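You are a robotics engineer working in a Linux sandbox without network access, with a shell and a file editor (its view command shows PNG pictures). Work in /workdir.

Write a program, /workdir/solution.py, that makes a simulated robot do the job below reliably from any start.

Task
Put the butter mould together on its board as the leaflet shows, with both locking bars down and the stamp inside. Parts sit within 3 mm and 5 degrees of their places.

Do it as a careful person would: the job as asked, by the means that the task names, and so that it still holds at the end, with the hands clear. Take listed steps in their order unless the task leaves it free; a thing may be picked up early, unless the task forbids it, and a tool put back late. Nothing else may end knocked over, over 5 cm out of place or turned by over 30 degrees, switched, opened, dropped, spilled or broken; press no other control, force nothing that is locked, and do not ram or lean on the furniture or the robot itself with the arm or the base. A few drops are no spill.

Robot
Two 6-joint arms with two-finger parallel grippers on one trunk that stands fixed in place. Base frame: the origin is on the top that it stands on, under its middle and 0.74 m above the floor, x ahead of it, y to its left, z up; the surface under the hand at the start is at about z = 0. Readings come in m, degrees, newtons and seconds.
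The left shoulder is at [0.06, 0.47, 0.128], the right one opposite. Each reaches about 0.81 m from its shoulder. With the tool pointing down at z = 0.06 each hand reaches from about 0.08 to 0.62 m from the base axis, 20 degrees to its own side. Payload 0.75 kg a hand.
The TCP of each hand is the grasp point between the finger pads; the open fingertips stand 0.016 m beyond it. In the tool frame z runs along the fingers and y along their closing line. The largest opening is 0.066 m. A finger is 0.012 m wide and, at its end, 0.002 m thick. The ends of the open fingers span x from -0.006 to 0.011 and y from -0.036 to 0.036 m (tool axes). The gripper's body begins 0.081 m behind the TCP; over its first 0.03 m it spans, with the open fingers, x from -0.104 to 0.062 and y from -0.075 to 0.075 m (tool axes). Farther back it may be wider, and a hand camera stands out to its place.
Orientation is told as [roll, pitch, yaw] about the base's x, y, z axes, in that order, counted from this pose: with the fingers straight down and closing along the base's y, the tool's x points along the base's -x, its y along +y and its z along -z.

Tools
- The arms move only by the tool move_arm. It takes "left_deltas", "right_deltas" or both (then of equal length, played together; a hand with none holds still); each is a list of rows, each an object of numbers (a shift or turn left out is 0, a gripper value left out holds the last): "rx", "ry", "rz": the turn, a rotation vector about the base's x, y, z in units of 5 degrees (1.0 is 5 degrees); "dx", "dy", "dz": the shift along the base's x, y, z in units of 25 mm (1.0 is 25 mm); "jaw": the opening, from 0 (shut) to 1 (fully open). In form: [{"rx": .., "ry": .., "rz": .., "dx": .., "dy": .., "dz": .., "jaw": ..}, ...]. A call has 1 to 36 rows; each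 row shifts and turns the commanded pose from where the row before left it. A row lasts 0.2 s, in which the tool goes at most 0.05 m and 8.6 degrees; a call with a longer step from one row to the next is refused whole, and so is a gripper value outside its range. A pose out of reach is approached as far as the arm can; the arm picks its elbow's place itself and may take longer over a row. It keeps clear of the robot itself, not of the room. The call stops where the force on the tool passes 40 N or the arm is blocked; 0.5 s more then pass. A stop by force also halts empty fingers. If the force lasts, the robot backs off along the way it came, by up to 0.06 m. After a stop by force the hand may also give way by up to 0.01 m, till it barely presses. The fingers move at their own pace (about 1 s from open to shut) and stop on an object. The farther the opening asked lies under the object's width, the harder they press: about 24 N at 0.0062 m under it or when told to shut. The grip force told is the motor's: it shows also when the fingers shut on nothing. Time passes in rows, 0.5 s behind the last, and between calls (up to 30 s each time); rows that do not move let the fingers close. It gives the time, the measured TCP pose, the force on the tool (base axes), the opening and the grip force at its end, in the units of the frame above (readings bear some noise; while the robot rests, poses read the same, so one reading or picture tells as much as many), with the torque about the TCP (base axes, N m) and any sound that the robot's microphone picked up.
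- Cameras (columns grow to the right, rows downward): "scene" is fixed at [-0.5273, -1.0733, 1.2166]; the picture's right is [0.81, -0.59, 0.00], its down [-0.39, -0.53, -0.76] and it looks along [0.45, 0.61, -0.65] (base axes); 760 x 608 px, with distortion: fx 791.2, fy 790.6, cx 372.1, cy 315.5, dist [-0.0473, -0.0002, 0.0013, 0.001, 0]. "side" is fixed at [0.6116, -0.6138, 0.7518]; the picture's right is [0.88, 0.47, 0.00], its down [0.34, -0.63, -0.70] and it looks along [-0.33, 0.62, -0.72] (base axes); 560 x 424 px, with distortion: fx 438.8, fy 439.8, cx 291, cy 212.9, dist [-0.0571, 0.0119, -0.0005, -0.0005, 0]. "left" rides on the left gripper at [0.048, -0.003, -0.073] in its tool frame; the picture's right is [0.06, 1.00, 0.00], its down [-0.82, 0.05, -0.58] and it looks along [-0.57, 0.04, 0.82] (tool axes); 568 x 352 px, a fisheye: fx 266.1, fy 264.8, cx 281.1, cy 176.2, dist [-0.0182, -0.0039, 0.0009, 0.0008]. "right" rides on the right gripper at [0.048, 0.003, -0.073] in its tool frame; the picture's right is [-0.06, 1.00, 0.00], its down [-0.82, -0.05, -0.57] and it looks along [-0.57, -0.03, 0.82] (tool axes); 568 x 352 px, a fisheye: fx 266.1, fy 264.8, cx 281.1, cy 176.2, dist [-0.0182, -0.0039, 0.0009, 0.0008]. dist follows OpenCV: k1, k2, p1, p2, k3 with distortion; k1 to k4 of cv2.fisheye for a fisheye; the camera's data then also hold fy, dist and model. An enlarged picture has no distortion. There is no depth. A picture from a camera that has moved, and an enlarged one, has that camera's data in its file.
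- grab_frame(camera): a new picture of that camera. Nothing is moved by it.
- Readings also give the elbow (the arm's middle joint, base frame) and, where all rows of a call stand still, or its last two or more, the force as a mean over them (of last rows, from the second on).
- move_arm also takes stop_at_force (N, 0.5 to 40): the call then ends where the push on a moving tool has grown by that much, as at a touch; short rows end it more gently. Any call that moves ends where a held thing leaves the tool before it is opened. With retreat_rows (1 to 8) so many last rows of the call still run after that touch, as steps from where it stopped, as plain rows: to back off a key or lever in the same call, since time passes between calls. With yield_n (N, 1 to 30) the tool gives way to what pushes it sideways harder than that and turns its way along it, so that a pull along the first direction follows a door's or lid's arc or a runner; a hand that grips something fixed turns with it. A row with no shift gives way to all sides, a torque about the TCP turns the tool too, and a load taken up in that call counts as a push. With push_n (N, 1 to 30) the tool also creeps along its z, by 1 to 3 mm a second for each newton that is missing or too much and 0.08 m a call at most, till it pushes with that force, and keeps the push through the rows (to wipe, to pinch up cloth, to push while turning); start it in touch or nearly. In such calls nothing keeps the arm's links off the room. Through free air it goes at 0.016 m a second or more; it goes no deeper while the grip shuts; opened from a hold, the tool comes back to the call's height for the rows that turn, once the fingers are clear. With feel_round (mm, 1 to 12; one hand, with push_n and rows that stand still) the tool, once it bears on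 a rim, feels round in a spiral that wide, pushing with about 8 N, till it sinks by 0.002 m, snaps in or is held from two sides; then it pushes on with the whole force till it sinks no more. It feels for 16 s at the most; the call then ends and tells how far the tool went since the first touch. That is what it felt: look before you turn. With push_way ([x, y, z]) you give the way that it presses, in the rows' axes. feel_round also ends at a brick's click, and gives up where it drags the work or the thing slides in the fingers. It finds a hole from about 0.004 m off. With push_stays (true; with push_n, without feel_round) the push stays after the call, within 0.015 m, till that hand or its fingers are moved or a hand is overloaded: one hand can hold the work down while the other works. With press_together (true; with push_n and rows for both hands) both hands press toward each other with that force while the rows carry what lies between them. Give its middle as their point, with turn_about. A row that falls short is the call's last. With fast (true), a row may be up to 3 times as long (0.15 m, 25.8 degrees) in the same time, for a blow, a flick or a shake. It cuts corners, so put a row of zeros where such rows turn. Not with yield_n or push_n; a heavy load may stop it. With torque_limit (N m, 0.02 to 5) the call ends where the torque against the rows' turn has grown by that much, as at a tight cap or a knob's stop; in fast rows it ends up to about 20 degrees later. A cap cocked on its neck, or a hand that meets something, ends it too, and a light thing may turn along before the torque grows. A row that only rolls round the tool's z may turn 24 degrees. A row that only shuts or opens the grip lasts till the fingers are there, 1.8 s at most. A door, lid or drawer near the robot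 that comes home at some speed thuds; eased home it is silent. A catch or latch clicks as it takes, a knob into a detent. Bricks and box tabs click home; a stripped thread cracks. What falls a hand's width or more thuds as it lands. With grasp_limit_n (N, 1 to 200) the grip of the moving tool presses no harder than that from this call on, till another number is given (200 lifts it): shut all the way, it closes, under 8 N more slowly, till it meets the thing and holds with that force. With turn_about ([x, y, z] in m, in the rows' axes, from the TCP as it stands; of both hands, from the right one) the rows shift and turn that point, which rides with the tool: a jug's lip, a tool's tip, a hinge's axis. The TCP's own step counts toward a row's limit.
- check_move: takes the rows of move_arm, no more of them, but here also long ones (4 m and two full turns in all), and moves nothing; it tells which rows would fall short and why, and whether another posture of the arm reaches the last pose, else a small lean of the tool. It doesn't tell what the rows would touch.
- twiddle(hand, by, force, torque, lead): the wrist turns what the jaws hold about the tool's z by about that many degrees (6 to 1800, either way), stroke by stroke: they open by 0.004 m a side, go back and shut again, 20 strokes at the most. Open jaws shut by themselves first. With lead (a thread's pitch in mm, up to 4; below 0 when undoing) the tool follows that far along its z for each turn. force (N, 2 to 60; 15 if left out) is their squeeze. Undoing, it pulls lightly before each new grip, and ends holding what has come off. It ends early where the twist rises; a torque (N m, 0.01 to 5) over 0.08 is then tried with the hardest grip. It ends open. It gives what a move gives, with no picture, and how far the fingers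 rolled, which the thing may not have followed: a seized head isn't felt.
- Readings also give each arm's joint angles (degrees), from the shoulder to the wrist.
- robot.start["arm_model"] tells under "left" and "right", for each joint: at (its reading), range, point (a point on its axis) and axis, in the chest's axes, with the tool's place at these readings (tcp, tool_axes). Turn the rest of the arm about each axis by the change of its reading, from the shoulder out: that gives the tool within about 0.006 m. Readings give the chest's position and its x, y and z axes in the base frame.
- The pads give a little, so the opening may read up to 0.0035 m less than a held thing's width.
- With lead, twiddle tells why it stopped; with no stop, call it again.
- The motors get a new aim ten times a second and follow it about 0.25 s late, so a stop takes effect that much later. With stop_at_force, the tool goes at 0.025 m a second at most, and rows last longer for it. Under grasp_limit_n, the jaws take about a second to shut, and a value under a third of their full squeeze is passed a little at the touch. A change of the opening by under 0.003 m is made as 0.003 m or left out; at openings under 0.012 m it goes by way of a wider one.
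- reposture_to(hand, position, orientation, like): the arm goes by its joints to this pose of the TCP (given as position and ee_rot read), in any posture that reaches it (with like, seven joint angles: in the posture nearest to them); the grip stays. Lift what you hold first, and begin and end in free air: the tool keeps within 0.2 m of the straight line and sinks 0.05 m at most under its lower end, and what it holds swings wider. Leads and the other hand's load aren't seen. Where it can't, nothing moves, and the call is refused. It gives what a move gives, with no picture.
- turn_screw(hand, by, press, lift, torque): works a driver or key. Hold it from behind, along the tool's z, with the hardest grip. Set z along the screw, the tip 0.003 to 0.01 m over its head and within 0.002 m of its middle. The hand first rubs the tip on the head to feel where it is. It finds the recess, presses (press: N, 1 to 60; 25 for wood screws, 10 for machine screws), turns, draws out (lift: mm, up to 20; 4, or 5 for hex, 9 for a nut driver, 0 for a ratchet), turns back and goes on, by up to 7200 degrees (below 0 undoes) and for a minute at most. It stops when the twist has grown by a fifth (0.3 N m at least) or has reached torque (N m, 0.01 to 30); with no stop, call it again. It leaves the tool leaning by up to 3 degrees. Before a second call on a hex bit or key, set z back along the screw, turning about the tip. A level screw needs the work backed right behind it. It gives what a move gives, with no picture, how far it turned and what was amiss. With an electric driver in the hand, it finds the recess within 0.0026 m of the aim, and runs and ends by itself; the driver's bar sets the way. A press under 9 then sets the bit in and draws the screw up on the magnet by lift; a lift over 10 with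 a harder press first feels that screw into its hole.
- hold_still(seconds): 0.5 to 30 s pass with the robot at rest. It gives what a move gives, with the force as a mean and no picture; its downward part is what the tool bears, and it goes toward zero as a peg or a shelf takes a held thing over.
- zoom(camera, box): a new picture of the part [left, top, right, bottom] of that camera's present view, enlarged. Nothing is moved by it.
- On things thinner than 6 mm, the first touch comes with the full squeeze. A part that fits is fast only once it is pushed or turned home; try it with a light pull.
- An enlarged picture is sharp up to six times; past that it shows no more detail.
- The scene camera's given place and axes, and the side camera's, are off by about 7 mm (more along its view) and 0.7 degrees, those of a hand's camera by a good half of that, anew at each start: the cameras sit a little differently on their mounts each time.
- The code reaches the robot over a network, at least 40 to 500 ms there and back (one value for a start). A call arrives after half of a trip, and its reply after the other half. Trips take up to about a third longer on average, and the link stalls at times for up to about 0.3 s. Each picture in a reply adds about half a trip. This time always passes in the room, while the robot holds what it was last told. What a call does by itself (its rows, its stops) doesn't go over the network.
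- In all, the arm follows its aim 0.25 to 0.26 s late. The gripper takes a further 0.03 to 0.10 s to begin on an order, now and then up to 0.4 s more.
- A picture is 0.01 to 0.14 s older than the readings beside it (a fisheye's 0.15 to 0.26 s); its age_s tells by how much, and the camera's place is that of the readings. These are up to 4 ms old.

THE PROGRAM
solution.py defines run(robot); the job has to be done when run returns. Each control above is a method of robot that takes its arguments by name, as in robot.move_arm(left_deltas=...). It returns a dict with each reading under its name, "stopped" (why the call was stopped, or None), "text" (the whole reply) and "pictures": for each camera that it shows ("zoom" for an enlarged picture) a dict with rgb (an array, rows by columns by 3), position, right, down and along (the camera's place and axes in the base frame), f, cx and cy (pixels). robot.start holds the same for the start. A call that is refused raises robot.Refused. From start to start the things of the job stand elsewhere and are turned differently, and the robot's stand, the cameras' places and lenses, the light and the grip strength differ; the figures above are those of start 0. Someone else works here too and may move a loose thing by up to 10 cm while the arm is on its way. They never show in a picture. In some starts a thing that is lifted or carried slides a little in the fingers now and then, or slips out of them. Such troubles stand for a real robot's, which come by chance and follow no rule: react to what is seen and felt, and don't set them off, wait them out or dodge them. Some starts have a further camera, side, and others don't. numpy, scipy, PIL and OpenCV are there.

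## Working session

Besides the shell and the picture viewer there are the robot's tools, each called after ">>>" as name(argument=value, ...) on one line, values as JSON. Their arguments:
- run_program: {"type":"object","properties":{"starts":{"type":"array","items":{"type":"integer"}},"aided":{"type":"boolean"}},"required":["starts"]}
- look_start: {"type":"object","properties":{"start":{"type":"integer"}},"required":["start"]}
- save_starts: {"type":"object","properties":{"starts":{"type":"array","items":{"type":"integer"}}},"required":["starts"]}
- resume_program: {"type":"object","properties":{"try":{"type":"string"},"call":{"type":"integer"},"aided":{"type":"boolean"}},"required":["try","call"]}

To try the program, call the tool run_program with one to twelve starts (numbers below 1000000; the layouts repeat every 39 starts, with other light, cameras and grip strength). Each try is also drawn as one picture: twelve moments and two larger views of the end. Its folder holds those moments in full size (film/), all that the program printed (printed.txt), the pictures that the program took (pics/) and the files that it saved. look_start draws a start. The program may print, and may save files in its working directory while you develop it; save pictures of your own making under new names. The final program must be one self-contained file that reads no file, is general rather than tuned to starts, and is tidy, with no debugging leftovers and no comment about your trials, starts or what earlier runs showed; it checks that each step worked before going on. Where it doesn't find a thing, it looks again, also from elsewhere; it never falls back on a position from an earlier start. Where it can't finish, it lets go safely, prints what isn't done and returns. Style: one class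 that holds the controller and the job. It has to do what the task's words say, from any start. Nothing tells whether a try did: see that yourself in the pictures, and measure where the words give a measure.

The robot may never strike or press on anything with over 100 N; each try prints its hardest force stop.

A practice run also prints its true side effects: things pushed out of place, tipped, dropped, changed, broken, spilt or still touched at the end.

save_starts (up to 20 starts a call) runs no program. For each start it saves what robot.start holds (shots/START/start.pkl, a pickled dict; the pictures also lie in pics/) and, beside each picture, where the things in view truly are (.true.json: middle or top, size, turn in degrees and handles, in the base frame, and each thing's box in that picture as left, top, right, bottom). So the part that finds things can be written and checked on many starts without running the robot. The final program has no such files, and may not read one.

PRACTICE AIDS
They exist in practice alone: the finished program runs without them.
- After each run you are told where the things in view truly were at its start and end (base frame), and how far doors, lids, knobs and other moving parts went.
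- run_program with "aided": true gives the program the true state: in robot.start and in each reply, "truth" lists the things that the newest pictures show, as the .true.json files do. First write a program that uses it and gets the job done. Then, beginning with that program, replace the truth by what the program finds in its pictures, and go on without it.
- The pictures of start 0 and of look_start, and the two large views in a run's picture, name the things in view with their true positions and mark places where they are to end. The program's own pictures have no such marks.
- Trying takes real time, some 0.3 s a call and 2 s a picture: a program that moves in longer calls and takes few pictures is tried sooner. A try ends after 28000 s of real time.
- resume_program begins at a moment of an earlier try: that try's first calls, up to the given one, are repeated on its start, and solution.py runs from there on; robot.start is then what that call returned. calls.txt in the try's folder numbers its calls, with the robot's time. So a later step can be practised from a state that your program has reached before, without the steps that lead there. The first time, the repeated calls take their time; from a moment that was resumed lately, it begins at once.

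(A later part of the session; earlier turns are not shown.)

View /workdir/runs/037_start202/film.png

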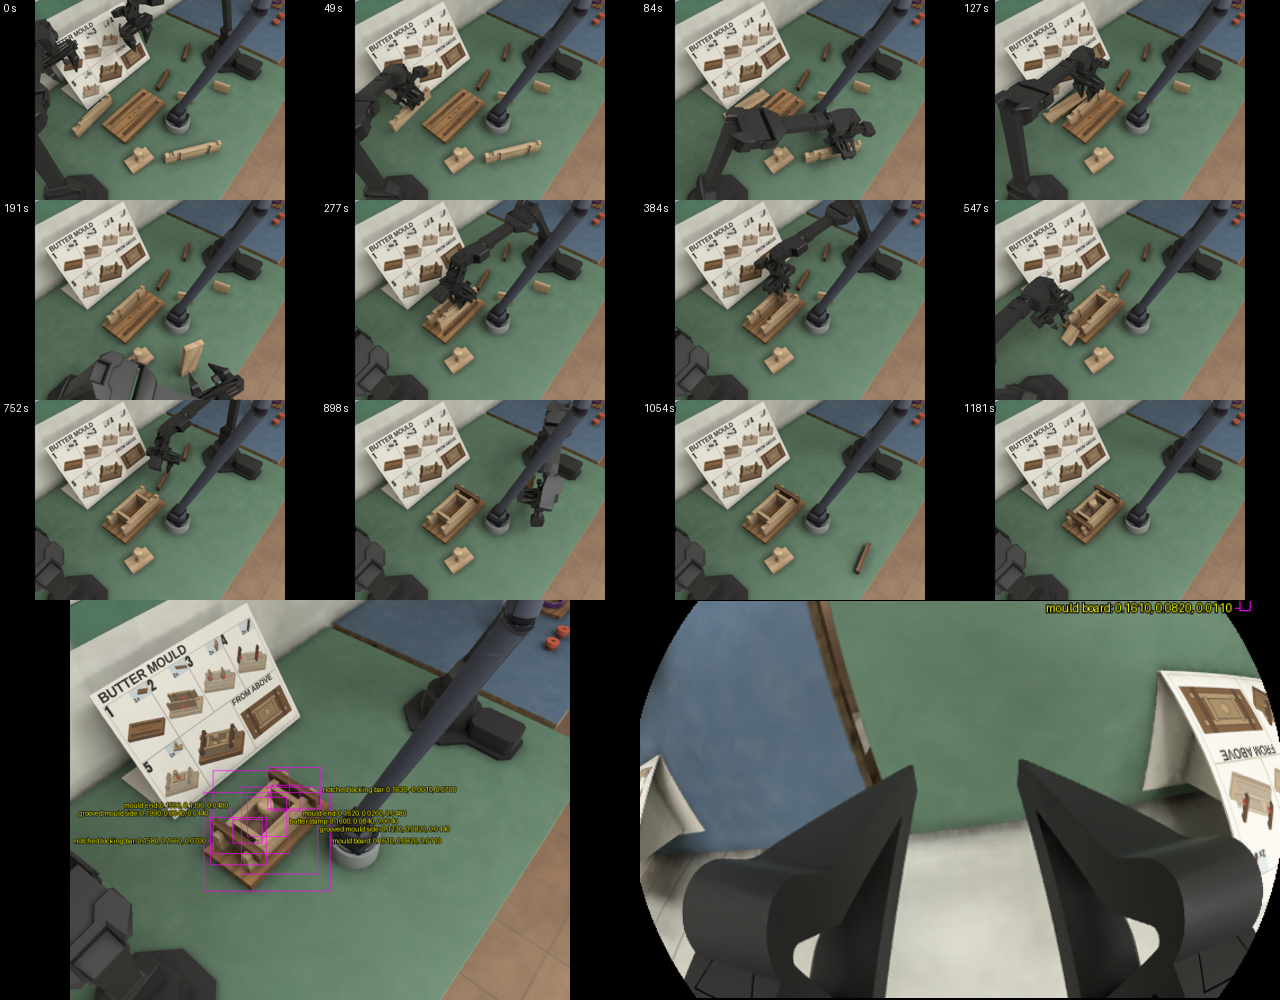

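```bash
cd /workdir; cp -r src src_037; cat build.py; cat src/a_head.py src/b_init.py
```

```text
import sys,glob,os
os.chdir('/workdir/src')
core=''.join(open(f).read() for f in sorted(glob.glob('[a-h]_*.py')))
a=sys.argv[1:]
if a and a[0]=='final':
    out=core+'\ndef run(robot):\n    MouldBuilder(robot).job()\n'
else:
    exp=[x for x in a if x.endswith('.py')]
    out=core+open('dev.py').read().replace('#EXP',open(exp[0]).read() if exp else '')+'CHEAT=%s\n'%('cheat' in a)+''.join(x+'\n' for x in a if '=' in x)
compile(out,'solution.py','exec')
open('/workdir/'+('lib.py' if 'lib' in a else 'solution.py'),'w').write(out)
"""Puts the butter mould together: sides, ends, locking bars and stamp, in the leaflet's order.

The parts are found and followed by fitting their edges to the pictures. The same fit tells where
each hand truly is, so the arms' readings only have to bridge the short way between two looks.
A pose is a 4 x 4 matrix. A part's origin is the middle of its bottom, x its length, y its thickness.
"""
import itertools
import re
from types import SimpleNamespace

import cv2
import numpy as np
from scipy.spatial.transform import Rotation

MM = 0.001
DEG = np.pi / 180
DOWN = np.diag([-1.0, 1.0, -1.0, 1.0])

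# Size (length, thickness, height) and cut-outs (x, y and z ranges) of the parts, in mm.
SHAPES = {
    "board": ((250, 130, 22), [((-105.6, 105.6), (s * 29.4, s * 46.6), (14, 22)) for s in (-1, 1)]),
    "side": ((210, 16, 60), [cut for s in (-1, 1) for cut in (
        ((s * 49.4, s * 62.6), (3, 8), (0, 60)), ((s * 74.4, s * 91.6), (-8, 8), (52, 60)))]),
    "end": ((69, 12, 52), []),
    "bar": ((128, 16, 28), [((s * 29.4, s * 46.6), (-8, 8), (0, 10)) for s in (-1, 1)]),
    "stamp": ((97, 58, 14), []),
}
STAMP_HANDLE = [(13, 14, 20), (9, 20, 62), (16, 62, 84)]  # radius, from and to, in mm
BEVEL, KNOB_BEVEL = 0.8 * MM, 6 * MM
# Places on the board, in the leaflet's order: x, y, z in mm and the turn in degrees.
PLACES = {
    "side": [(0, -38, 14, 0), (0, 38, 14, 180)],
    "end": [(-56, 0, 22, 90), (56, 0, 22, 90)],
    "bar": [(-83, 0, 56, 90), (83, 0, 56, 90)],
    "stamp": [(0, 0, 22, 0)],
}
# Height of the grip on the part and its width there, in mm.
GRIP_HEIGHT = {"side": 41, "end": 38, "bar": 25, "stamp": 73}
GRIP_WIDTH = {"side": 16, "end": 12, "bar": 16, "stamp": 32}
# The way into a place: height and shift toward the leading end in mm, and tilt in degrees. One end
# enters first with room to spare and is then brought up to its wall, which lines up the other end.
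ENTRIES = {
    "side": [(14, -1.8, 2.2), (9.5, -1.8, 2.2), (7, 1.0, 2.2), (4, 1.0, 1.8), (0, 0, 0)],
    "end": [(58.5, -1.4, 7), (53.5, -1.4, 7), (50, 1.3, 7), (45, 1.3, 7), (36, 0, 0), (0, 0, 0)],
    "bar": [(17, 1.0, 6), (15, 1.0, 6), (12, -1.0, 6), (9.5, 0.8, 5), (7.5, 0.8, 5), (4.5, -0.8, 4), (0, 0, 0)],
    "stamp": [(58, -1.2, 7), (53, -1.2, 7), (50.5, 1.0, 7), (45, 1.0, 6), (36, 0, 0), (0, 0, 0)],
}
# The roll about its length, in degrees, at which a fallen part lies on the table.
FALLEN = {"side": 90, "end": 90, "bar": 90, "stamp": 101.5}
JAMMED = 11.5 * DEG  # the lean at which a side wedges in its slot
# Sideways shifts, in mm, by which a part that rests on a rim feels for the opening.
SEARCH = (0, 0, 0, 0.9, 0.9, -0.9, -0.9, 1.7, 1.7, -1.7, -1.7)

SETBACKS = 25  # so often the robot looks again and goes on, before it gives up

TABLE_COLOUR = (0.8, 1.0, 0.795)  # red, green and blue under white light
LEAFLET_LEAN = 30 * DEG
LEAFLET_FOOT = (420 * MM, 193 * MM)
# The map of the table on which things are searched for.
CELL = 4 * MM
MAP_X, MAP_Y = np.arange(-0.5, 0.85, CELL), np.arange(-0.7, 0.7, CELL)

FULL_OPENING = 66 * MM
FINGERTIP = 16 * MM  # how far the fingers reach beyond the TCP
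TRAVEL_HEIGHT = 115 * MM
APPROACH = 25 * MM  # how far behind the close look at a part the hand takes its first one
UPPER_ARM, FOREARM, HAND = 0.306, 0.300, 0.200
BASE_RADIUS, BASE_HEIGHT = 0.132, 0.073  # the room round an arm's foot that the robot keeps the fingers out of
# How far, either way, a joint's command can move before friction lets the joint follow.
PLAY = np.array([0.18, 0.5, 0.25, 0.1, 0.05, 0.35]) * DEG
STIFFNESS = 1.4 / MM  # N for each m by which the command lies beyond a touch
# Boxes (low and high corner, in mm) round the hand's body, in the tool frame.
HAND_BOXES = [((-30, -75, -111), (30, 75, -78)), ((-125, -25, -150), (-30, 25, -85)), ((30, -25, -105), (72, 25, -60)),
              ((-14, -45, -78), (20, 45, -38)), ((-30, -35, -230), (30, 35, -111))]
# Outline of a finger: x, the distance outward from its pad, and z, in mm.
FINGER_OUTLINE = [(10.8, 16.6, -15), (6, 1.1, 16), (6, 0, 16), (-4, 0, 16), (-9.5, 0, -35)]
# Parts of a hand camera's picture to enlarge, as shares of its width and height.
WIDE, NEAR = (0, 0, 1, 1), (0.176, 0, 0.824, 0.5)
# How far, in pixels, the rounds of a fit look for an edge.
WIDE_SPANS = (14, 10, 7, 5, 3, 2)
# The rounds of a search for a part in any pose: the blur in mm, and how many poses go on.
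HUNT = ((10, 1000), (7, 400), (5, 150), (3, 50), (1.5, 20))


class Record(SimpleNamespace):
    """Named fields; two records are the same only if they are one object."""
    __eq__, __ne__, __hash__ = object.__eq__, object.__ne__, object.__hash__


def pose(xyz=(0, 0, 0), turn=(0, 0, 0)):
    """The pose with this shift and rotation vector; for many turns, as many poses."""
    T = np.tile(np.eye(4), np.shape(turn)[:-1] + (1, 1))
    T[..., :3, :3] = Rotation.from_rotvec(turn).as_matrix()
    T[..., :3, 3] = xyz
    return T


def upright(x, y, z, yaw):
    return pose((x, y, z), (0, 0, yaw))


def yaw_of(T):
    return np.arctan2(T[1, 0], T[0, 0])


def inv(T):
    out = np.eye(4)
    out[:3, :3] = T[:3, :3].T
    out[:3, 3] = -T[:3, :3].T @ T[:3, 3]
    return out


def carry(T, points):
    return points @ T[:3, :3].T + T[:3, 3]


def gap(A, B):
    """Shift and turn from pose A to pose B, in the axes of A."""
    D = inv(A) @ B
    return np.r_[D[:3, 3], Rotation.from_matrix(D[:3, :3]).as_rotvec()]


def twist(A, B):
    """Shift and turn from pose A to pose B, in the base's axes."""
    return np.r_[B[:3, 3] - A[:3, 3], Rotation.from_matrix(B[:3, :3] @ A[:3, :3].T).as_rotvec()]


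def twisted(T, move):
    out = pose(turn=move[3:]) @ T
    out[:3, 3] = T[:3, 3] + move[:3]
    return out


def raised(T, height):
    return pose((0, 0, height)) @ T


def tilt_of(T, axis=2):
    """How far one of the pose's axes is off the vertical, whichever way it points."""
    return np.arccos(min(abs(T[2, axis]), 1))


def off_down(T):
    """How far the pose's z is from pointing straight down."""
    return np.arccos(np.clip(-T[2, 2], -1, 1))


def withdrawn(T, grip, distance):
    """The tool at a distance from its grip on a part: above an upright part, else backward along the fingers."""
    return raised(T @ grip, distance) if T[2, 2] > 0.99 else T @ grip @ pose((0, 0, -distance))


def spread(shift, turn):
    """Six numbers in m and radians from shifts in mm and turns in degrees."""
    return np.r_[np.broadcast_to(shift, 3) * MM, np.broadcast_to(turn, 3) * DEG]


def unit(v):
    return v / (np.linalg.norm(v, axis=-1, keepdims=True) + 1e-12)


def lattice(*axes):
    return np.stack(np.meshgrid(*axes, indexing="ij"), -1).reshape(-1, len(axes))


def finger_points(width=16 * MM):
    """Points on the outside of the fingers as they come down round a thing of this width."""
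    return np.array([(x, s * (y + width / MM / 2), z) for x in (-6, 8) for s in (-1, 1) for y, z in ((7, 16), (20, -12))]) * MM


def box_points(low, high, step):
    return lattice(*[np.linspace(a, b, int(np.ceil((b - a) / step)) + 1) for a, b in zip(low, high)])


def without(things, others):
    return [thing for thing in things if thing not in others]


def share_of(mask, region):
    return (mask & region).sum() / max(region.sum(), 1)


def sample(image, uv, outside=0.0):
    """The picture's values at the pixels uv, of any shape."""
    flat = uv.reshape(-1, 2).astype(np.float32)
    padded = np.resize(flat, (len(flat) // 1024 + 1, 1024, 2))
    values = cv2.remap(image, padded, None, cv2.INTER_LINEAR, borderValue=outside)
    return values.reshape((-1,) + image.shape[2:])[:len(flat)].reshape(uv.shape[:-1] + image.shape[2:])


def camera_pose(picture):
    u, _, vt = np.linalg.svd(np.array([picture["right"], picture["down"], picture["along"]]).T)
    T = pose(picture["position"])
    T[:3, :3] = u @ vt
    return T


MAST = pose((0.012, 0, 0.05), (0, -16 * DEG, 0))  # the robot's own pole, along z


class MouldBuilder:
    def __init__(self, robot):
        self.robot = robot
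        self.models = {kind: self.build_model(kind) for kind in SHAPES}
        self.hand_points = np.vstack([box_points(low, high, 30) for low, high in HAND_BOXES]) * MM
        self.board = Record(kind="board", T=np.eye(4), seat=None)
        self.lost = [self.board] + [Record(kind=kind, T=None, seat=None) for kind in PLACES for _ in PLACES[kind]]
        self.parts, self.leaflet, self.wall = [], None, None
        self.table = np.ones((len(MAP_X), len(MAP_Y)), np.float32)
        self.random = np.random.default_rng(0)
        self.fixed = [self.new_eye(name) for name in ("scene", "side") if name in robot.start["pictures"]]
        self.arms = [self.new_arm(name) for name in ("left", "right")]
        self.take_readings(robot.start)

    def new_eye(self, name):
        """A camera, with the gains that take out its colour cast."""
        first = self.robot.start["pictures"][name]
        rgb = cv2.GaussianBlur(first["rgb"].astype(np.float32), (0, 0), 1.5)
        r, g, b = cv2.split(rgb)
        table = (g > 50) & (g > 1.03 * r) & (2 * g > 1.15 * (r + b))
        gains = TABLE_COLOUR / np.median(rgb[table] / g[table, None], axis=0) if table.sum() > 500 else np.ones(3)
        return Record(name=name, T=camera_pose(first), first=first, gains=gains, doubt=spread(8, 0.8))

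    def new_arm(self, name):
        start = self.robot.start
        read = self.read_pose(start, name)
        shoulder = np.add(start["chest position"], start["arm_model"][name]["point"][1])
        eye = self.new_eye(name)
        return Record(name=name, shoulder=shoulder, read=read, eye=eye, mount=inv(read) @ eye.T, bias=np.zeros(12),
                      slack=np.zeros(6), last_look=None, mishaps=[], held=None, grip=None, hold=None, taken_from=None)
```

```bash
cd /workdir; cat src/c_vision.py
```

```text
    # ---- Models and pictures ----

    @staticmethod
    def build_model(kind):
        """A part as solid boxes, and points along its edges with the two faces that meet there."""
        size, cuts = SHAPES[kind]
        low, high = np.array([-size[0] / 2, -size[1] / 2, 0]), np.array([size[0] / 2, size[1] / 2, size[2]])
        cuts = [np.sort(cut, axis=1) for cut in cuts]
        grid = [np.unique([low[a], high[a]] + [v for cut in cuts for v in cut[a]]) for a in range(3)]
        middles = np.stack(np.meshgrid(*[(g[1:] + g[:-1]) / 2 for g in grid], indexing="ij"), -1)
        solid = np.ones(middles.shape[:3], bool)
        for cut in cuts:
            solid &= ~((middles > cut[:, 0]) & (middles < cut[:, 1])).all(-1)
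        boxes = [[[g[i + k] for g, i in zip(grid, cell)] for k in (0, 1)] for cell in np.argwhere(solid)]
        rows, axes = [], np.eye(3)
        for a, b, c in ((0, 1, 2), (1, 2, 0), (2, 0, 1)):
            cells = np.pad(solid, 1).transpose(a, b, c)
            for j, k in itertools.product(range(len(grid[b])), range(len(grid[c]))):
                at = 0
                for around, stretch in itertools.groupby(tuple(q.ravel()) for q in cells[1:-1, j:j + 2, k:k + 2]):
                    start, at = at, at + len(list(stretch))
                    if sum(around) not in (1, 3):
                        continue
                    convex = sum(around) == 1
                    signs = (np.array(divmod(around.index(convex), 2)) * 2 - 1) * (-1 if convex else 1)
                    first, last = grid[a][start] + 1.5, grid[a][at] - 1.5
                    edge = rows[-1][-1] + 1 if rows else 0
                    for t in np.linspace(first, last, max(3, int((last - first) / 3))):
                        point = axes[a] * t + axes[b] * grid[b][j] + axes[c] * grid[c][k]
                        rows.append(np.r_[point * MM, axes[a], axes[b] * signs[0], axes[c] * signs[1], convex, edge])
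        hull, straight = [(low, high)], len(rows)
        if kind == "stamp":
            hull += [((-r, -r, z0), (r, r, z1)) for r, z0, z1 in STAMP_HANDLE]
            boxes += [((-r * a, -r * b, z0), (r * a, r * b, z1)) for r, z0, z1 in STAMP_HANDLE
                      for a, b in ((0.9, 0.4), (0.7, 0.7), (0.4, 0.9))]
            radius, bottom, top = STAMP_HANDLE[-1]
            for (z, up), k in itertools.product(((bottom, -1), (top, 1)), range(36)):
                out, along = upright(0, 0, 0, k * 10 * DEG)[:3, :2].T
                rows.append(np.r_[(out * radius + [0, 0, z]) * MM, along, out, 0, 0, up, 1, rows[-1][-1] + (k % 6 == 0)])
        rows = np.array(rows)
        return Record(
            size=np.array(size) * MM, middle=(low + high) / 2 * MM, boxes=np.array(boxes) * MM, hull=np.array(hull) * MM,
            core=((low + high) / 2 + lattice((-0.2, 0.2), (-0.25, 0.25), (-0.2, 0.2)) * size) * MM,
            body=np.vstack([box_points(*box, 20) for box in hull]) * MM, point=rows[:, :3], along=rows[:, 3:6],
            face1=rows[:, 6:9], face2=rows[:, 9:12], convex=rows[:, 12] > 0, edge=rows[:, 13].astype(int),
            bevel=np.where(np.arange(len(rows)) < straight, BEVEL, KNOB_BEVEL) * rows[:, 12])

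    @staticmethod
    def make_view(picture, eye):
        """Sorts a picture's pixels into wood, table, paper and robot."""
        rgb = (picture["rgb"] * eye.gains).astype(np.float32)
        r, g, b = cv2.split(cv2.GaussianBlur(rgb, (0, 0), 0.7))
        tones = cv2.merge([(r + g + b) / 3, 1.5 * (r - g)])
        r, g, b = cv2.split(cv2.GaussianBlur(rgb, (0, 0), 1.0))
        red, blue = (r - g) / (r + g + 6), (g - b) / (g + b + 6)
        wood = (red > 0.025) & (red + blue > 0.12)
        table = (red < -0.05) & (blue > 0.02)
        dark = (~wood & ~table & (g < 100) | (g < 40) & (np.abs(red) < 0.08)).astype(np.uint8)
        robot = cv2.dilate(cv2.morphologyEx(dark, cv2.MORPH_OPEN, np.ones((5, 5))), np.ones((7, 7))) > 0
        return Record(eye=eye, f=picture["f"], centre=np.array([picture["cx"], picture["cy"]]), rgb=rgb,
                               size=np.array(rgb.shape[1::-1]), tones=tones, wood=wood, table=table, robot=robot,
                               paper=~wood & ~table & (g > 100))

    def snap(self, eye, shares):
        """An enlarged picture of a part of the camera's view, given in shares of its width and height."""
        box = np.clip(shares, 0, 1) * np.tile(eye.first["rgb"].shape[1::-1], 2)
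        reply = self.robot.zoom(camera=eye.name, box=[int(round(v)) for v in box])
        return self.make_view(reply["pictures"]["zoom"], eye)

    def snap_around(self, eye, centre, radius):
        """A fixed camera's picture of a ball round the centre, or None where that is out of its view."""
        first, local = eye.first, carry(inv(eye.T), np.asarray(centre))
        size = np.array(first["rgb"].shape[1::-1])
        middle = (local[:2] / local[2] * first["f"] + [first["cx"], first["cy"]]) / size
        if local[2] < 0.1 or np.abs(middle - 0.5).max() > 0.5:
            return None
        half = np.clip(radius / local[2] * first["f"] / size[0], 1 / 12, 1 / 2)
        middle = np.clip(middle, half, 1 - half)
        return self.snap(eye, np.r_[middle - half, middle + half])

    @staticmethod
    def project(view, points):
        local = carry(inv(view.eye.T), points)
        return local[..., :2] / np.maximum(local[..., 2:], 1e-3) * view.f + view.centre, local

    # ---- Fitting the models to the pictures ----

    def ray_hits(self, origin, points, parts):
        """Where the rays from origin through the points first enter a part; 1 is at the point."""
        first = np.full(len(points), np.inf)
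        for part in parts:
            back, boxes = inv(part.T), self.models[part.kind].boxes
            start = carry(back, origin)
            step = 1 / (carry(back, points) - start + 1e-12)
            a, b = (boxes[:, 0].min(0) - start) * step, (boxes[:, 1].max(0) - start) * step
            near = np.flatnonzero(np.minimum(a, b).max(1) < np.maximum(a, b).min(1))
            if len(near):
                a, b = (boxes[:, 0, None] - start) * step[near], (boxes[:, 1, None] - start) * step[near]
                enter, leave = np.minimum(a, b).max(2), np.maximum(a, b).min(2)
                first[near] = np.minimum(first[near], np.where((enter < leave) & (enter > 0), enter, np.inf).min(0))
        return first

    def visible_edges(self, view, part, parts):
        """The part's edge points that this view shows. Free ones are on its outline, with no part behind."""
        model, R, origin = self.models[part.kind], part.T[:3, :3], view.eye.T[:3, 3]
        point = carry(part.T, model.point)
        uv, local = self.project(view, point)
        sight = unit(origin - point)
        n1, n2 = model.face1 @ R.T, model.face2 @ R.T
        facing = np.sort([(n1 * sight).sum(1), (n2 * sight).sum(1)], axis=0).T
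        keep = np.where(model.convex, facing[:, 1], facing[:, 0]) > 0
        keep = np.flatnonzero(keep & (local[:, 2] > 0.02) & (uv > 6).all(1) & (uv < view.size - 7).all(1))
        keep = keep[~view.robot[uv[keep, 1].astype(int), uv[keep, 0].astype(int)]]
        point, sight, n1, n2, facing, local, convex, bevel = (
            x[keep] for x in (point, sight, n1, n2, facing, local, model.convex, model.bevel))
        reach = np.linalg.norm(local, axis=1)
        across = np.cross(model.along[keep] @ R.T, sight)
        seen = np.linalg.norm(across, axis=1) > 0.25
        across = unit(across) * np.where(((n1 + n2) * across).sum(1) < 0, -1, 1)[:, None]
        outline = convex & (facing[:, 0] <= 0)
        beside = point + across * (outline * 2.5 * reach / view.f)[:, None]
        hit, hit_beside = np.split(self.ray_hits(origin, np.r_[point + (n1 + n2) * 0.1 * MM, beside], parts), 2)
        seen &= (hit > 1 - 0.3 * MM / reach) & (hit_beside > 1 - 1.5 * MM / reach) & (outline | (bevel <= BEVEL))
        point += bevel[:, None] * (np.where(outline[:, None], across, unit(n1 + n2)) - n1 - n2)
        return Record(
            view=view, part=part, point=carry(inv(part.T), point[seen]), edge=model.edge[keep][seen],
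            normal=unit((across @ view.eye.T[:3, :3])[seen, :2]), scale=view.f / local[seen, 2],
            outline=outline[seen], free=(outline & np.isinf(hit_beside))[seen])

    def match_edges(self, e, span):
        """Looks across each edge point, as far as span pixels, for the step in brightness or from wood to table."""
        e.uv = self.project(e.view, carry(e.part.T, e.point))[0]
        steps = np.arange(-np.ceil(span) - 2, np.ceil(span) + 2.01, 0.5)
        line = e.uv[:, None] + steps[:, None] * e.normal[:, None]
        tangent = e.normal[:, None, ::-1] * [1, -1]
        profile = sum(cv2.remap(e.view.tones, (line + k * tangent).astype(np.float32), None, cv2.INTER_LINEAR,
                                borderMode=cv2.BORDER_REPLICATE) for k in (-1.5, 0, 1.5)) / 3
        slope = (profile[:, 3:] + profile[:, 2:-1] - profile[:, 1:-2] - profile[:, :-3]) / 2
        by_colour = e.free & (sample(e.view.paper.astype(np.float32), line[:, -1]) < 0.5)
        strength = np.where(by_colour[:, None], np.maximum(-slope[..., 1], 0), np.linalg.norm(slope, axis=2))
        middle, at = strength[:, 1:-1], (steps[4:-1] + steps[1:-4]) / 2
        peak = (middle >= strength[:, :-2]) & (middle > strength[:, 2:]) & (middle > 2)
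        best = (peak * np.minimum(middle, 25) * np.exp(-(at / span) ** 2)).argmax(1)
        rows = np.arange(len(best))
        before, e.strength, after = (strength[rows, best + k] for k in range(3))
        e.miss = at[best] + 0.25 * (before - after) / np.minimum(before - 2 * e.strength + after, -1e-6)
        e.found = peak[rows, best] & (np.abs(e.miss) <= span)
        e.target = e.uv + e.normal * e.miss[:, None]
        return e

    def edges_of(self, views, parts):
        everything = list(parts) + without(self.parts, parts)
        edges = [self.visible_edges(view, part, everything) for view in views for part in parts]
        return [e for e in edges if len(e.point)]

    def adjust(self, views, parts, ties, spans):
        """Moves cameras and parts till the models' edges lie on the pictures' edges.

        Each tie (body, base, expected, doubt) frees a body and holds it near an expected pose, which
        counts from the base, or from the table where that is None. Gives the matched edges.
        """
        bodies = list(dict.fromkeys(tie[0] for tie in ties))
        columns = {body: slice(6 * k, 6 * k + 6) for k, body in enumerate(bodies)}
        for index, span in enumerate(spans):
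            if index % 2 == 0:
                edges = self.edges_of(views, parts)
            for e in edges:
                self.match_edges(e, span)
            for step in range(3):
                terms = [self.edge_term(e, span, span / (2 + 2 * step)) for e in edges]
                terms += [self.tie_term(*tie) for tie in ties]
                H, g = np.eye(6 * len(bodies)) * 1e-6, np.zeros(6 * len(bodies))
                for miss, weight, slopes in terms:
                    slopes = [(columns[body], J) for body, J in slopes if body in columns]
                    for rows, J in slopes:
                        g[rows] += J.T @ (weight * miss)
                        for cols, K in slopes:
                            H[rows, cols] += J.T @ (K * weight[:, None])
                for body, move in zip(bodies, -np.linalg.solve(H, g).reshape(-1, 6)):
                    body.T = body.T @ pose(move[:3], move[3:])
        return [self.match_edges(e, 2.5) for e in self.edges_of(views, parts)]

    def edge_term(self, e, span, width):
        view, part = e.view, e.part
        uv, local = self.project(view, carry(part.T, e.point))
        miss = ((uv - e.target) * e.normal).sum(1)
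        slope = np.c_[e.normal, -(e.normal * local[:, :2]).sum(1) / local[:, 2]] * (view.f / local[:, 2:])
        own = slope @ view.eye.T[:3, :3].T @ part.T[:3, :3]
        sigma = np.hypot(0.3, 0.12 * MM * e.scale) * np.where(e.outline, 1, 2) + 0.1 * max(span - 3, 0)
        weight = (e.found & (e.free | (span <= 4))) * np.minimum(e.strength / 8, 1) / sigma ** 2
        weight /= np.sqrt(np.maximum(np.bincount(e.edge)[e.edge], 3))
        weight /= (1 + (miss / np.maximum(1.5 * sigma, width)) ** 2) ** 2
        return miss, weight, [(view.eye, -np.c_[slope, np.cross(local, slope)]), (part, np.c_[own, np.cross(e.point, own)])]

    @staticmethod
    def tie_term(body, base, expected, doubt):
        home = expected if base is None else base.T @ expected
        slopes = [(body, np.kron(np.eye(2), home[:3, :3].T @ body.T[:3, :3]))]
        if base is not None:
            J = np.kron(np.eye(2), -expected[:3, :3].T)
            J[:3, 3:] = -expected[:3, :3].T @ np.cross(np.eye(3), carry(inv(base.T), body.T[:3, 3])).T
            slopes.append((base, J))
        return gap(home, body.T), doubt ** -2.0, slopes

    @staticmethod
    def support(edges, part, least=12):
        """The share of the part's visible outline that the pictures bear out."""
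        edges = [e for e in edges if e.part is part]
        good = sum((e.outline & e.found & (np.abs(e.miss) < 1 + 0.2 * MM * e.scale)).sum() for e in edges)
        return good / max(sum(e.outline.sum() for e in edges), least)

    def turn_eye(self, view, parts, limit):
        """Turns a camera by up to limit, so that the parts' outlines lie between wood and table."""
        edges = self.edges_of([view], parts)
        if sum(e.free.sum() for e in edges) < 20:
            return
        uv = np.vstack([self.project(view, carry(e.part.T, e.point[e.free]))[0] for e in edges])
        normal = np.vstack([e.normal[e.free] for e in edges])
        step = limit / 7
        margin = max(2.0, step * view.f)
        wood, table = (cv2.GaussianBlur(mask.astype(np.float32), (0, 0), margin / 2)
                       for mask in (view.wood, view.table + 0.6 * view.paper))
        turns = lattice(np.arange(-7, 8), np.arange(-7, 8), np.arange(-6, 7, 2)) * step
        matrices = Rotation.from_rotvec(turns).as_matrix()

        def seen(image, side):
            rays = np.c_[(uv + side * margin * normal - view.centre) / view.f, np.ones(len(uv))] @ matrices
            return sample(image, rays[..., :2] / rays[..., 2:] * view.f + view.centre)

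        score = (seen(wood, -1) * seen(table, 1)).mean(1)
        best = np.argmax(score * (1 - 0.15 * (turns ** 2).sum(1) / limit ** 2))
        if score[best] > 0.2:
            view.eye.T = view.eye.T @ pose(turn=turns[best])

    def find_mount(self, arm):
        """Finds where the camera truly sits on the hand, from the open fingers in its picture."""
        view = self.snap(arm.eye, NEAR)
        corners = np.array(FINGER_OUTLINE) * MM + [0, arm.opening / 2, 0]
        point = np.vstack([np.linspace(a, b, n + 2)[1:-1] for a, b, n in zip(corners, corners[1:], (30, 0, 10, 30))])
        along = np.repeat(np.diff(corners, axis=0), (30, 0, 10, 30), axis=0)
        point, along = np.r_[point, point * [1, -1, 1]], np.r_[along, -along * [1, -1, 1]]
        brightness = np.log(view.rgb.mean(2) + 20)
        shift = np.zeros(3)
        for step, count in ((2.0, 8), (0.7, 4), (0.25, 4), (0.1, 3)):
            margin = 1 + 2 * step
            image = cv2.GaussianBlur(brightness, (0, 0), margin / 2)
            shifts = shift + lattice(*[np.arange(-count, count + 1) * step * MM] * 3)
            local = (point - arm.mount[:3, 3] - shifts[:, None]) @ arm.mount[:3, :3]
            uv = local[..., :2] / local[..., 2:] * view.f + view.centre
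            normal = unit(np.cross(local, along @ arm.mount[:3, :3])[..., :2])
            inside, outside = (sample(image, uv + side * margin * normal, np.nan) for side in (-1, 1))
            contrast = np.nan_to_num(np.tanh(2 * (outside - inside)))
            shift = shifts[contrast.sum(1).argmax()]
        arm.mount = pose(shift) @ arm.mount
        self.update(arm)
```

```bash
cd /workdir; cat src/d_motion.py src/e_look.py
```

```text
    # ---- The arms ----

    @staticmethod
    def read_pose(reply, name):
        T = pose(reply[name + "_position"])
        T[:3, :3] = Rotation.from_euler("xyz", reply[name + "_ee_rot"], degrees=True).as_matrix()
        return T @ DOWN

    def take_readings(self, reply):
        for arm in self.arms:
            arm.read = self.read_pose(reply, arm.name)
            arm.opening = reply[arm.name + "_grip_width"]
            arm.force = np.array(reply[arm.name + "_wrist_force"])
            self.update(arm)

    def update(self, arm):
        """Works out from the reading where the tool, its camera and the held part truly are."""
        arm.tool = twisted(arm.read, self.bias_slopes(arm, arm.read) @ arm.bias)
        arm.eye.T, arm.eye.doubt = arm.tool @ arm.mount, spread(8, 3)
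        if arm.last_look is not None:
            way = twist(arm.last_look, arm.read)
            way = min(np.linalg.norm(way[:3]) + 0.1 * np.linalg.norm(way[3:]), 0.4)
            arm.eye.doubt = spread(0.5 + 10 * way, 0.15 + 2.5 * way)
        if arm.held:
            arm.held.T = arm.tool @ arm.grip

    @staticmethod
    def linkage(arm, T):
        """The arm's posture, elbow up, with the tool at the pose T."""
        wrist = T[:3, 3] - HAND * T[:3, 2]
        out = wrist - arm.shoulder
        span, radial, up = np.linalg.norm(out), unit(out * [1, 1, 0]), np.array([0, 0, 1.0])
        rise = np.arcsin(out[2] / span) + np.arccos(min(1, (UPPER_ARM ** 2 + span ** 2 - FOREARM ** 2) / (2 * UPPER_ARM * span)))
        elbow = arm.shoulder + UPPER_ARM * (np.cos(rise) * radial + np.sin(rise) * up)
        forearm, hinge = unit(wrist - elbow), np.array([-radial[1], radial[0], 0])
        pitch = unit(np.cross(forearm, T[:3, 2]))
        return Record(
            span=span, bend=np.arccos(forearm @ T[:3, 2]), roll=np.arctan2(-pitch @ T[:3, 0], pitch @ T[:3, 1]),
            elbow=elbow, wrist=wrist, axes=np.array([up, hinge, hinge, forearm, pitch, T[:3, 2]]),
            pivots=np.array([arm.shoulder, arm.shoulder, elbow, wrist, wrist, wrist]))

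    def bias_slopes(self, arm, T):
        """How the tool is displaced by errors of the six joints, of its own set, and of the arm's place."""
        link = self.linkage(arm, T)
        slopes = np.zeros((6, 12))
        slopes[:, :6] = np.c_[np.cross(link.axes, T[:3, 3] - link.pivots), link.axes].T
        slopes[3:, 6:9], slopes[:3, 9:] = T[:3, :3], np.eye(3)
        return slopes

    def learn_bias(self, arm, tool):
        """Takes in that the tool was seen at this pose."""
        slopes = self.bias_slopes(arm, arm.read)
        weights = np.r_[[0.5 * DEG] * 3, [1 * DEG] * 3, [0.4 * DEG] * 3, [8 * MM] * 3] ** 2
        miss = twist(arm.read, tool) - slopes @ arm.bias
        arm.bias = arm.bias + weights * (slopes.T @ np.linalg.solve(slopes * weights @ slopes.T, miss))
        arm.last_look = arm.read
        self.update(arm)

    def reading_for(self, arm, tool):
        read = tool
        for _ in range(3):
            read = twisted(tool, -self.bias_slopes(arm, read) @ arm.bias)
        return read

    def joint_moves(self, arm, move):
        return np.linalg.solve(self.bias_slopes(arm, arm.read)[:, :6], move)

    @staticmethod
    def rows_for(moves):
        return [dict(zip(("dx", "dy", "dz", "rx", "ry", "rz"), map(float, move / spread(25, 5)))) for move in moves]

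    def send(self, arm, moves, opening=None, **manner):
        """Plays the moves, one row each, lets the arm come to rest, and keeps track of the joints' play."""
        rows, before = self.rows_for([*moves, *np.zeros((2, 6))]), arm.read
        if opening is not None:
            rows[0]["jaw"] = float(np.clip(opening / FULL_OPENING, 0, 1))
        for at in range(0, len(rows), 36):
            reply = self.robot.move_arm(**{arm.name + "_deltas": rows[at:at + 36]}, **manner)
            self.take_readings(reply)
            if arm.held and arm.opening < arm.hold.width - 5 * MM:
                self.lose(arm)
            if reply["stopped"]:
                raise LookupError(reply["stopped"])
        asked = self.joint_moves(arm, moves[-1])
        moved = asked if len(moves) > 1 else self.joint_moves(arm, twist(before, arm.read))
        arm.slack = np.where(np.abs(moved) > 0.15 * DEG, np.sign(moved) * PLAY, np.clip(arm.slack + asked - moved, -PLAY, PLAY))

    def lose(self, arm):
        part, arm.held = arm.held, None
        self.forget(part)
        raise LookupError(f"the {part.kind} slipped out of the fingers")

    def take_up(self, arm, move):
        """What has to be added to a move to take up the play of the joints that it turns."""
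        joints = self.joint_moves(arm, move)
        share = np.clip(np.abs(joints) / (0.08 * DEG) - 0.3, 0, 1)
        return self.bias_slopes(arm, arm.read)[:, :6] @ (share * (np.sign(joints) * PLAY - arm.slack))

    def nudge(self, arm, move, opening=None):
        self.send(arm, [move + self.take_up(arm, move)], opening)

    def follow(self, arm, tools, opening=None, pace=15 * MM):
        """Leads the tool through the poses, by at most pace in a row."""
        moves, last = [], arm.read
        for tool in tools:
            read = self.reading_for(arm, tool)
            move, last = twist(last, read), read
            count = int(max(np.linalg.norm(move[:3]) / pace, np.linalg.norm(move[3:]) / (8.4 * DEG))) + 1
            moves += [move / count] * count
        self.send(arm, [self.take_up(arm, moves[0])] + moves, opening)

    def set_fingers(self, arm, opening):
        self.send(arm, [np.zeros(6)], opening)

    def settle(self, arm, tool, within, opening=None):
        """Brings the soft arm to a pose nearby, to within the given shifts and turns if it can."""
        if opening or (np.abs(twist(arm.tool, tool)) > within).any():
            self.follow(arm, [tool], opening)
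        for _ in range(4):
            miss = twist(arm.tool, tool)
            if (np.abs(miss) < within).all() or np.abs(miss[:3]).max() > 20 * MM or np.abs(miss[3:]).max() > 5 * DEG:
                break
            self.nudge(arm, miss * np.where(np.abs(miss) < within / 2, 0, 0.8))
        return bool((np.abs(twist(arm.tool, tool)) < 3 * within).all())

    # ---- Keeping clear ----

    def obstacles(self, *except_for):
        """Boxes (way into their frame, low corner, high corner) round all that the arm must not touch."""
        boxes = [(inv(part.T), *box) for part in without(self.parts, except_for) for box in self.models[part.kind].hull]
        boxes += [(inv(upright(0, 0, 0, turn)), np.array([-0.044, -0.044, 0]), np.array([0.044, 0.044, 0.085]))
                  for turn in (0, np.pi / 4)]
        boxes.append((inv(MAST), np.array([-0.03, -0.025, 0]), np.array([0.03, 0.025, 0.7])))
        for other in self.arms:
            boxes.append((pose(-other.shoulder), np.array([-0.065, -0.065, -0.13]), np.array([0.065, 0.065, 0.05])))
            boxes.append((pose(-other.shoulder), np.array([-0.21, -0.1, -0.13]), np.array([0.1, 0.1, -0.09])))
        if self.leaflet is not None:
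            front = self.leaflet @ pose(turn=(0, LEAFLET_LEAN, 0))
            boxes.append((inv(front), np.array([0, -0.215, 0]), np.array([0.06, 0.215, 0.31])))
            boxes.append((inv(self.leaflet), np.array([0.15, -0.215, 0]), np.array([0.2, 0.215, 0.265])))
            boxes.append((inv(self.wall), np.array([0, -1, 0]), np.array([0.3, 1, 1])))
        return boxes

    @staticmethod
    def clearance(poses, boxes, points):
        """For each pose, how near the points that it carries come to a box."""
        poses = np.array(poses)
        points = points @ poses[:, :3, :3].transpose(0, 2, 1) + poses[:, None, :3, 3]
        nearest = np.full(len(poses), np.inf)
        for back, low, high in boxes:
            inside = carry(back, points)
            beyond = np.maximum(low - inside, inside - high)
            distance = np.linalg.norm(np.maximum(beyond, 0), axis=2) + np.minimum(beyond.max(2), 0)
            nearest = np.minimum(nearest, distance.min(1))
        return nearest

    def hand_clearance(self, tools, boxes, load=None):
        """For each pose of the tool, how near the hand comes to the table, or it or its load to a box."""
        points = self.hand_points if load is None else np.r_[self.hand_points, load]
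        return np.minimum(self.clearance(tools, boxes, points), [carry(tool, self.hand_points)[:, 2].min() for tool in tools])

    @staticmethod
    def crowding(clearance):
        return (np.maximum(25 * MM - clearance, 0) / (12 * MM)) ** 2 + 20 * (clearance < 4 * MM)

    def strain(self, arm, tool):
        """How awkward a pose is for the arm, counting the mishaps that it had there; over 100 out of reach."""
        link = self.linkage(arm, twisted(tool, -self.bias_slopes(arm, tool) @ arm.bias))
        roll = max(abs(link.roll), abs(self.to_polar(arm, tool)[3]))
        off_mast = np.hypot(*carry(inv(MAST), np.linspace(link.elbow, link.wrist, 12))[:, :2].T).min()
        x, y, z = (carry(tool, finger_points()) - arm.shoulder * [1, 1, 0]).T
        off_base = np.maximum(np.hypot(x, y) - BASE_RADIUS, z - BASE_HEIGHT).min()
        lengths = [0.17 - link.span, link.span - 0.596, 0.07 - off_mast, -0.01 - off_base]
        angles = [20 * DEG - link.bend, link.bend - 121 * DEG, roll - 166 * DEG, off_down(tool) - 75 * DEG]
        beyond = max(max(lengths) / (10 * MM), max(angles) / (5 * DEG))
        if beyond > 0:
            return 100 + 20 * beyond
        mishaps = sum((np.abs(twist(tool, other)) < spread((25, 25, 100), 12)).all() for other in arm.mishaps)
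        tight = np.maximum([(link.span - 0.55) / 0.02, (0.11 - off_mast) / 0.015, (0.012 - off_base) / 0.005], 0)
        return tight @ tight + (roll / (160 * DEG)) ** 6 + 8 * mishaps

    @staticmethod
    def to_polar(arm, tool):
        """Bearing and distance from the shoulder, height, the hand's roll, and its lean in two ways."""
        out = tool[:3, 3] - arm.shoulder
        bearing, level = np.arctan2(out[1], out[0]), tool @ DOWN
        lean_x, lean_y, yaw = Rotation.from_matrix(level[:3, :3]).as_euler("xyz")
        return np.array([bearing, np.hypot(*out[:2]), tool[2, 3], (yaw - bearing + np.pi) % (2 * np.pi) - np.pi, lean_x, lean_y])

    @staticmethod
    def from_polar(arm, polar):
        bearing, distance, height, roll, lean_x, lean_y = polar
        outward = np.array([np.cos(bearing), np.sin(bearing), 0])
        tool = pose(arm.shoulder * [1, 1, 0] + outward * distance + [0, 0, height])
        tool[:3, :3] = Rotation.from_euler("xyz", [lean_x, lean_y, bearing + roll]).as_matrix()
        tool = tool @ DOWN
        wrist = tool[:3, 3] - HAND * tool[:3, 2] - arm.shoulder
        tool[:3, 3] -= outward * max(0, np.hypot(*wrist[:2]) - np.sqrt(0.596 ** 2 - wrist[2] ** 2))
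        return tool

    def route(self, arm, goal):
        """A way to the goal over the parts: straight on, or drawn in toward the shoulder, and bent till it is clear."""
        load = carry(arm.grip, self.models[arm.held.kind].body) if arm.held else finger_points()
        height = TRAVEL_HEIGHT - min((np.r_[load, self.hand_points] @ T[2, :3]).min() for T in (arm.tool, goal))
        start, end, boxes = self.to_polar(arm, arm.tool), self.to_polar(arm, goal), self.obstacles(arm.held)
        step = np.array([4 * DEG, 35 * MM, 30 * MM, 8 * DEG, 6 * DEG, 6 * DEG])

        def way_by(corners):
            corners[:, 2] = np.clip(corners[:, 2], height, 0.36)
            stops = np.vstack([start, corners, end])
            tools = [self.from_polar(arm, polar) for a, b in zip(stops, stops[1:])
                     for polar in np.linspace(a, b, int(np.ceil(np.abs((b - a) / step).max())) + 1)[1:]] or [goal]
            costs = self.crowding(self.hand_clearance(tools, boxes, load) - 8 * MM)
            costs += [self.strain(arm, tool) / 5 for tool in tools]
            clear = all(cost < 1 or tool[2, 3] < height - 5 * MM for cost, tool in zip(costs, tools))
            return Record(corners=corners, tools=tools, cost=costs.sum() + 0.1 * len(tools), clear=clear)

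        def drawn_in(aside, distance, early, late):
            corners = np.array([start, start, end, end])
            corners[:2, 0] += aside * DEG
            corners[1:3, 1] = distance
            corners[1:3, 3:] = start[3:] + np.outer((early, late), end[3:] - start[3:])
            return corners

        def bent(corners):
            corners, (first, last) = corners.copy(), np.sort(self.random.integers(0, 4, 2))
            corners[first:last + 1] += self.random.normal(size=6) * (self.random.random(6) < 0.3) * step * [2, 2, 1.5, 6, 2, 2]
            return corners

        best = way_by(np.linspace(start, end, 4))
        for plan in [*lattice((0, -8, 8), (0.28, 0.36), (0, 1), (1, 0))] + [None] * 120:
            if not best.clear:
                best = min(best, way_by(bent(best.corners) if plan is None else drawn_in(*plan)), key=lambda way: way.cost)
        return best.tools

    def travel(self, arm, goal, opening=None):
        """Goes to the goal by a way in which the robot finds no hindrance."""
        for _ in range(3):
            tools = self.route(arm, goal)
            checked = tools[::-(len(tools) // 36 + 1)][::-1]
            reads = [arm.read] + [self.reading_for(arm, tool) for tool in checked]
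            reply = self.robot.check_move(**{arm.name + "_deltas": self.rows_for(map(twist, reads, reads[1:]))})
            hindrance = re.search(r"\(row (\d+): (?!the arm is stretched)", reply["text"])
            if hindrance:
                arm.mishaps.append(checked[int(hindrance[1]) - 1])
                continue
            self.follow(arm, tools, opening, pace=45 * MM)
            if (np.abs(twist(arm.tool, tools[-1])) < spread((35, 35, 55), 8)).all():
                return
            break
        arm.mishaps.append(goal)
        raise LookupError(f"the {arm.name} arm finds no way")

    def park(self, arm):
        goal = self.from_polar(arm, [np.sign(arm.shoulder[1]) * 5 * DEG, 0.26, 0.24, 0, 0, 0])
        if np.linalg.norm(twist(arm.tool, goal)[:3]) > 0.05:
            self.travel(arm, goal)

    # ---- Looking ----

    def grounded(self, kind, T):
        """The pose, raised or lowered till the part touches the table."""
        return raised(T, -carry(T, self.models[kind].body)[:, 2].min())

    def squared(self, kind, T):
        """The nearest pose in which the part has a face on the table."""
        axis = np.abs(T[2, :3]).argmax()
        turn = unit(np.cross(T[:3, axis] * np.sign(T[2, axis]), [0, 0, 1])) * tilt_of(T, axis)
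        return self.grounded(kind, twisted(T, np.r_[0, 0, 0, turn]))

    def plain(self, kind, T):
        """Whether the pose has a face of the part on the table, so that it neither leans nor lies on something."""
        return (np.abs(gap(T, self.squared(kind, T))) < spread(5, 3)).all()

    def flips(self, kind, T):
        """The pose, and the three others in which the part takes up the same room."""
        middle = pose(self.models[kind].middle)
        return T @ middle @ pose(turn=np.pi * np.eye(4)[:, 1:]) @ inv(middle)

    def tie(self, part, leeway=1, board=None):
        """What is known of a part's pose before a look: it is held, set in the mould, plain on the table, or none of these."""
        for arm in self.arms:
            if arm.held is part:
                slide = gap(np.eye(4), arm.grip @ arm.hold.T)
                expected = pose(slide[:3] * [1, 0, 1], slide[3:] * [0, 1, 0]) @ inv(arm.hold.T)
                pinched = np.abs(arm.hold.T[:3, 1]) > 0.7
                doubt = spread(2, 2) if part.kind == "stamp" else spread(2 - 1.6 * pinched, 0.45 + 1.55 * pinched)
                return part, arm.eye, inv(arm.mount) @ expected, doubt
        if part.seat is not None:
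            return part, board or self.board, part.seat, spread((0.6, 0.6, 0.2), (0.6, 0.1, 0.4))
        if not self.plain(part.kind, part.T):
            lowered = self.grounded(part.kind, part.T)
            return part, None, lowered if part.T[2, 3] - lowered[2, 3] < 4 * MM else part.T, spread(2 * leeway, 2 * leeway)
        vertical = np.abs(part.T[2, :3]) > 0.9
        doubt = spread(np.where(vertical, 0.05, leeway), np.where(vertical, 0.7 * leeway, 0.05))
        return part, None, self.squared(part.kind, part.T), doubt

    def find_in_hand(self, arm, views, edges, enough):
        """Searches between the fingers for a held part that fits the pictures badly. Gives whether it had slid."""
        part, tool, first = arm.held, arm.eye.T @ inv(arm.mount), arm.grip
        present = best = (max(self.support(edges, part) + 0.05, 0.7), first, part.T)
        free = self.clearance([part.T], self.obstacles(part), self.models[part.kind].body)[0] > 3 * MM
        for turn, x, z in lattice((0, -7, 7, -16, 16), (0, -5, 5, -11, 11), (0, 6, -5, 13, 21)) if free else ():
            if best[0] < enough:
                arm.grip = pose((x * MM, 0, z * MM), (0, turn * DEG, 0)) @ first
                part.T = tool @ arm.grip
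                support = self.support(self.adjust(views, [part], [self.tie(part)], WIDE_SPANS), part)
                best = max(best, (support - abs(turn) / 400, inv(tool) @ part.T, part.T), key=lambda fit: fit[0])
        _, arm.grip, part.T = best
        return best is not present

    def find_in_seat(self, part, views):
        """Tries how else a part that fits the pictures badly may sit: a side wedged aslant, the stamp within its play."""
        ways = [pose((0, 0.7 * MM * way, 1.4 * MM * abs(way)), (JAMMED * way, 0, 0)) for way in (0, -1, 1)]
        if part.kind == "stamp":
            ways = [pose(shift * MM) for shift in lattice((0, -1.5, 1.5), (0, -1.2, 1.2), [0])]
        seat, best = self.own_seat(part), (0.75, part.seat, part.T)
        for way in ways:
            part.seat, part.T = seat @ way, self.board.T @ seat @ way
            support = self.support(self.adjust(views, [part], [self.tie(part)], WIDE_SPANS[2:]), part, 60)
            best = max(best, (support, part.seat, part.T), key=lambda fit: fit[0])
        _, part.seat, part.T = best

    def look(self, arm, centre, zooms=(NEAR,), fixed=False):
        """Fits the hand's camera, and the parts near the centre, to new pictures. Gives the matched edges."""
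        views, held, doubt = [self.snap(arm.eye, shares) for shares in zooms], arm.held, arm.eye.doubt
        parts = [part for part in without(self.parts, [held]) if np.hypot(*(part.T[:2, 3] - centre[:2])) < 0.25 or part is self.board]
        ties = [(arm.eye, None, arm.eye.T, doubt)] + [self.tie(part) for part in parts]
        if doubt[3] > 0.5 * DEG:
            self.turn_eye(views[0], parts, 3 * doubt[3])
        if held:
            held.T = arm.eye.T @ inv(arm.mount) @ arm.grip
            parts, ties = parts + [held], ties + [self.tie(held)]
        edges = self.adjust(views, parts, ties, WIDE_SPANS if doubt[3] > 0.5 * DEG else WIDE_SPANS[2:])
        if held and self.find_in_hand(arm, views, edges, 0.8):
            ties[-1] = self.tie(held)
            edges = self.adjust(views, parts, ties, WIDE_SPANS[2:])
        placed = sum(e.outline.sum() for e in edges if e.part is not held and self.support(edges, e.part) > 0.5) > 20
        if fixed:
            others = list(filter(None, [self.snap_around(eye, held.T[:3, 3] * [1, 1, 0.5], 0.16) for eye in self.fixed]))
            ties = [(view.eye, None, view.eye.T, view.eye.doubt) for view in others] + ties
            edges = self.adjust(views + others, parts, ties, (8, 5, 4, 3, 2, 2) if placed else (28, 20) + WIDE_SPANS)
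            if held and self.find_in_hand(arm, views + others, edges, 0.9):
                ties[-1] = self.tie(held)
                edges = self.adjust(views + others, parts, ties, WIDE_SPANS[2:])
            placed = placed or self.support([e for e in edges if e.view in others], held) > 0.6
        for part in self.seated("side") + self.seated("stamp"):
            if part in parts and self.support(edges, part) < 0.6:
                self.find_in_seat(part, views)
                edges = [e for e in edges if e.part is not part] + [self.match_edges(e, 2.5) for e in self.edges_of(views, [part])]
        if held and self.support(edges, held) > 0.5:
            arm.grip = arm.mount @ inv(arm.eye.T) @ held.T
        if placed:
            self.learn_bias(arm, arm.eye.T @ inv(arm.mount))
        self.update(arm)
        return edges
```

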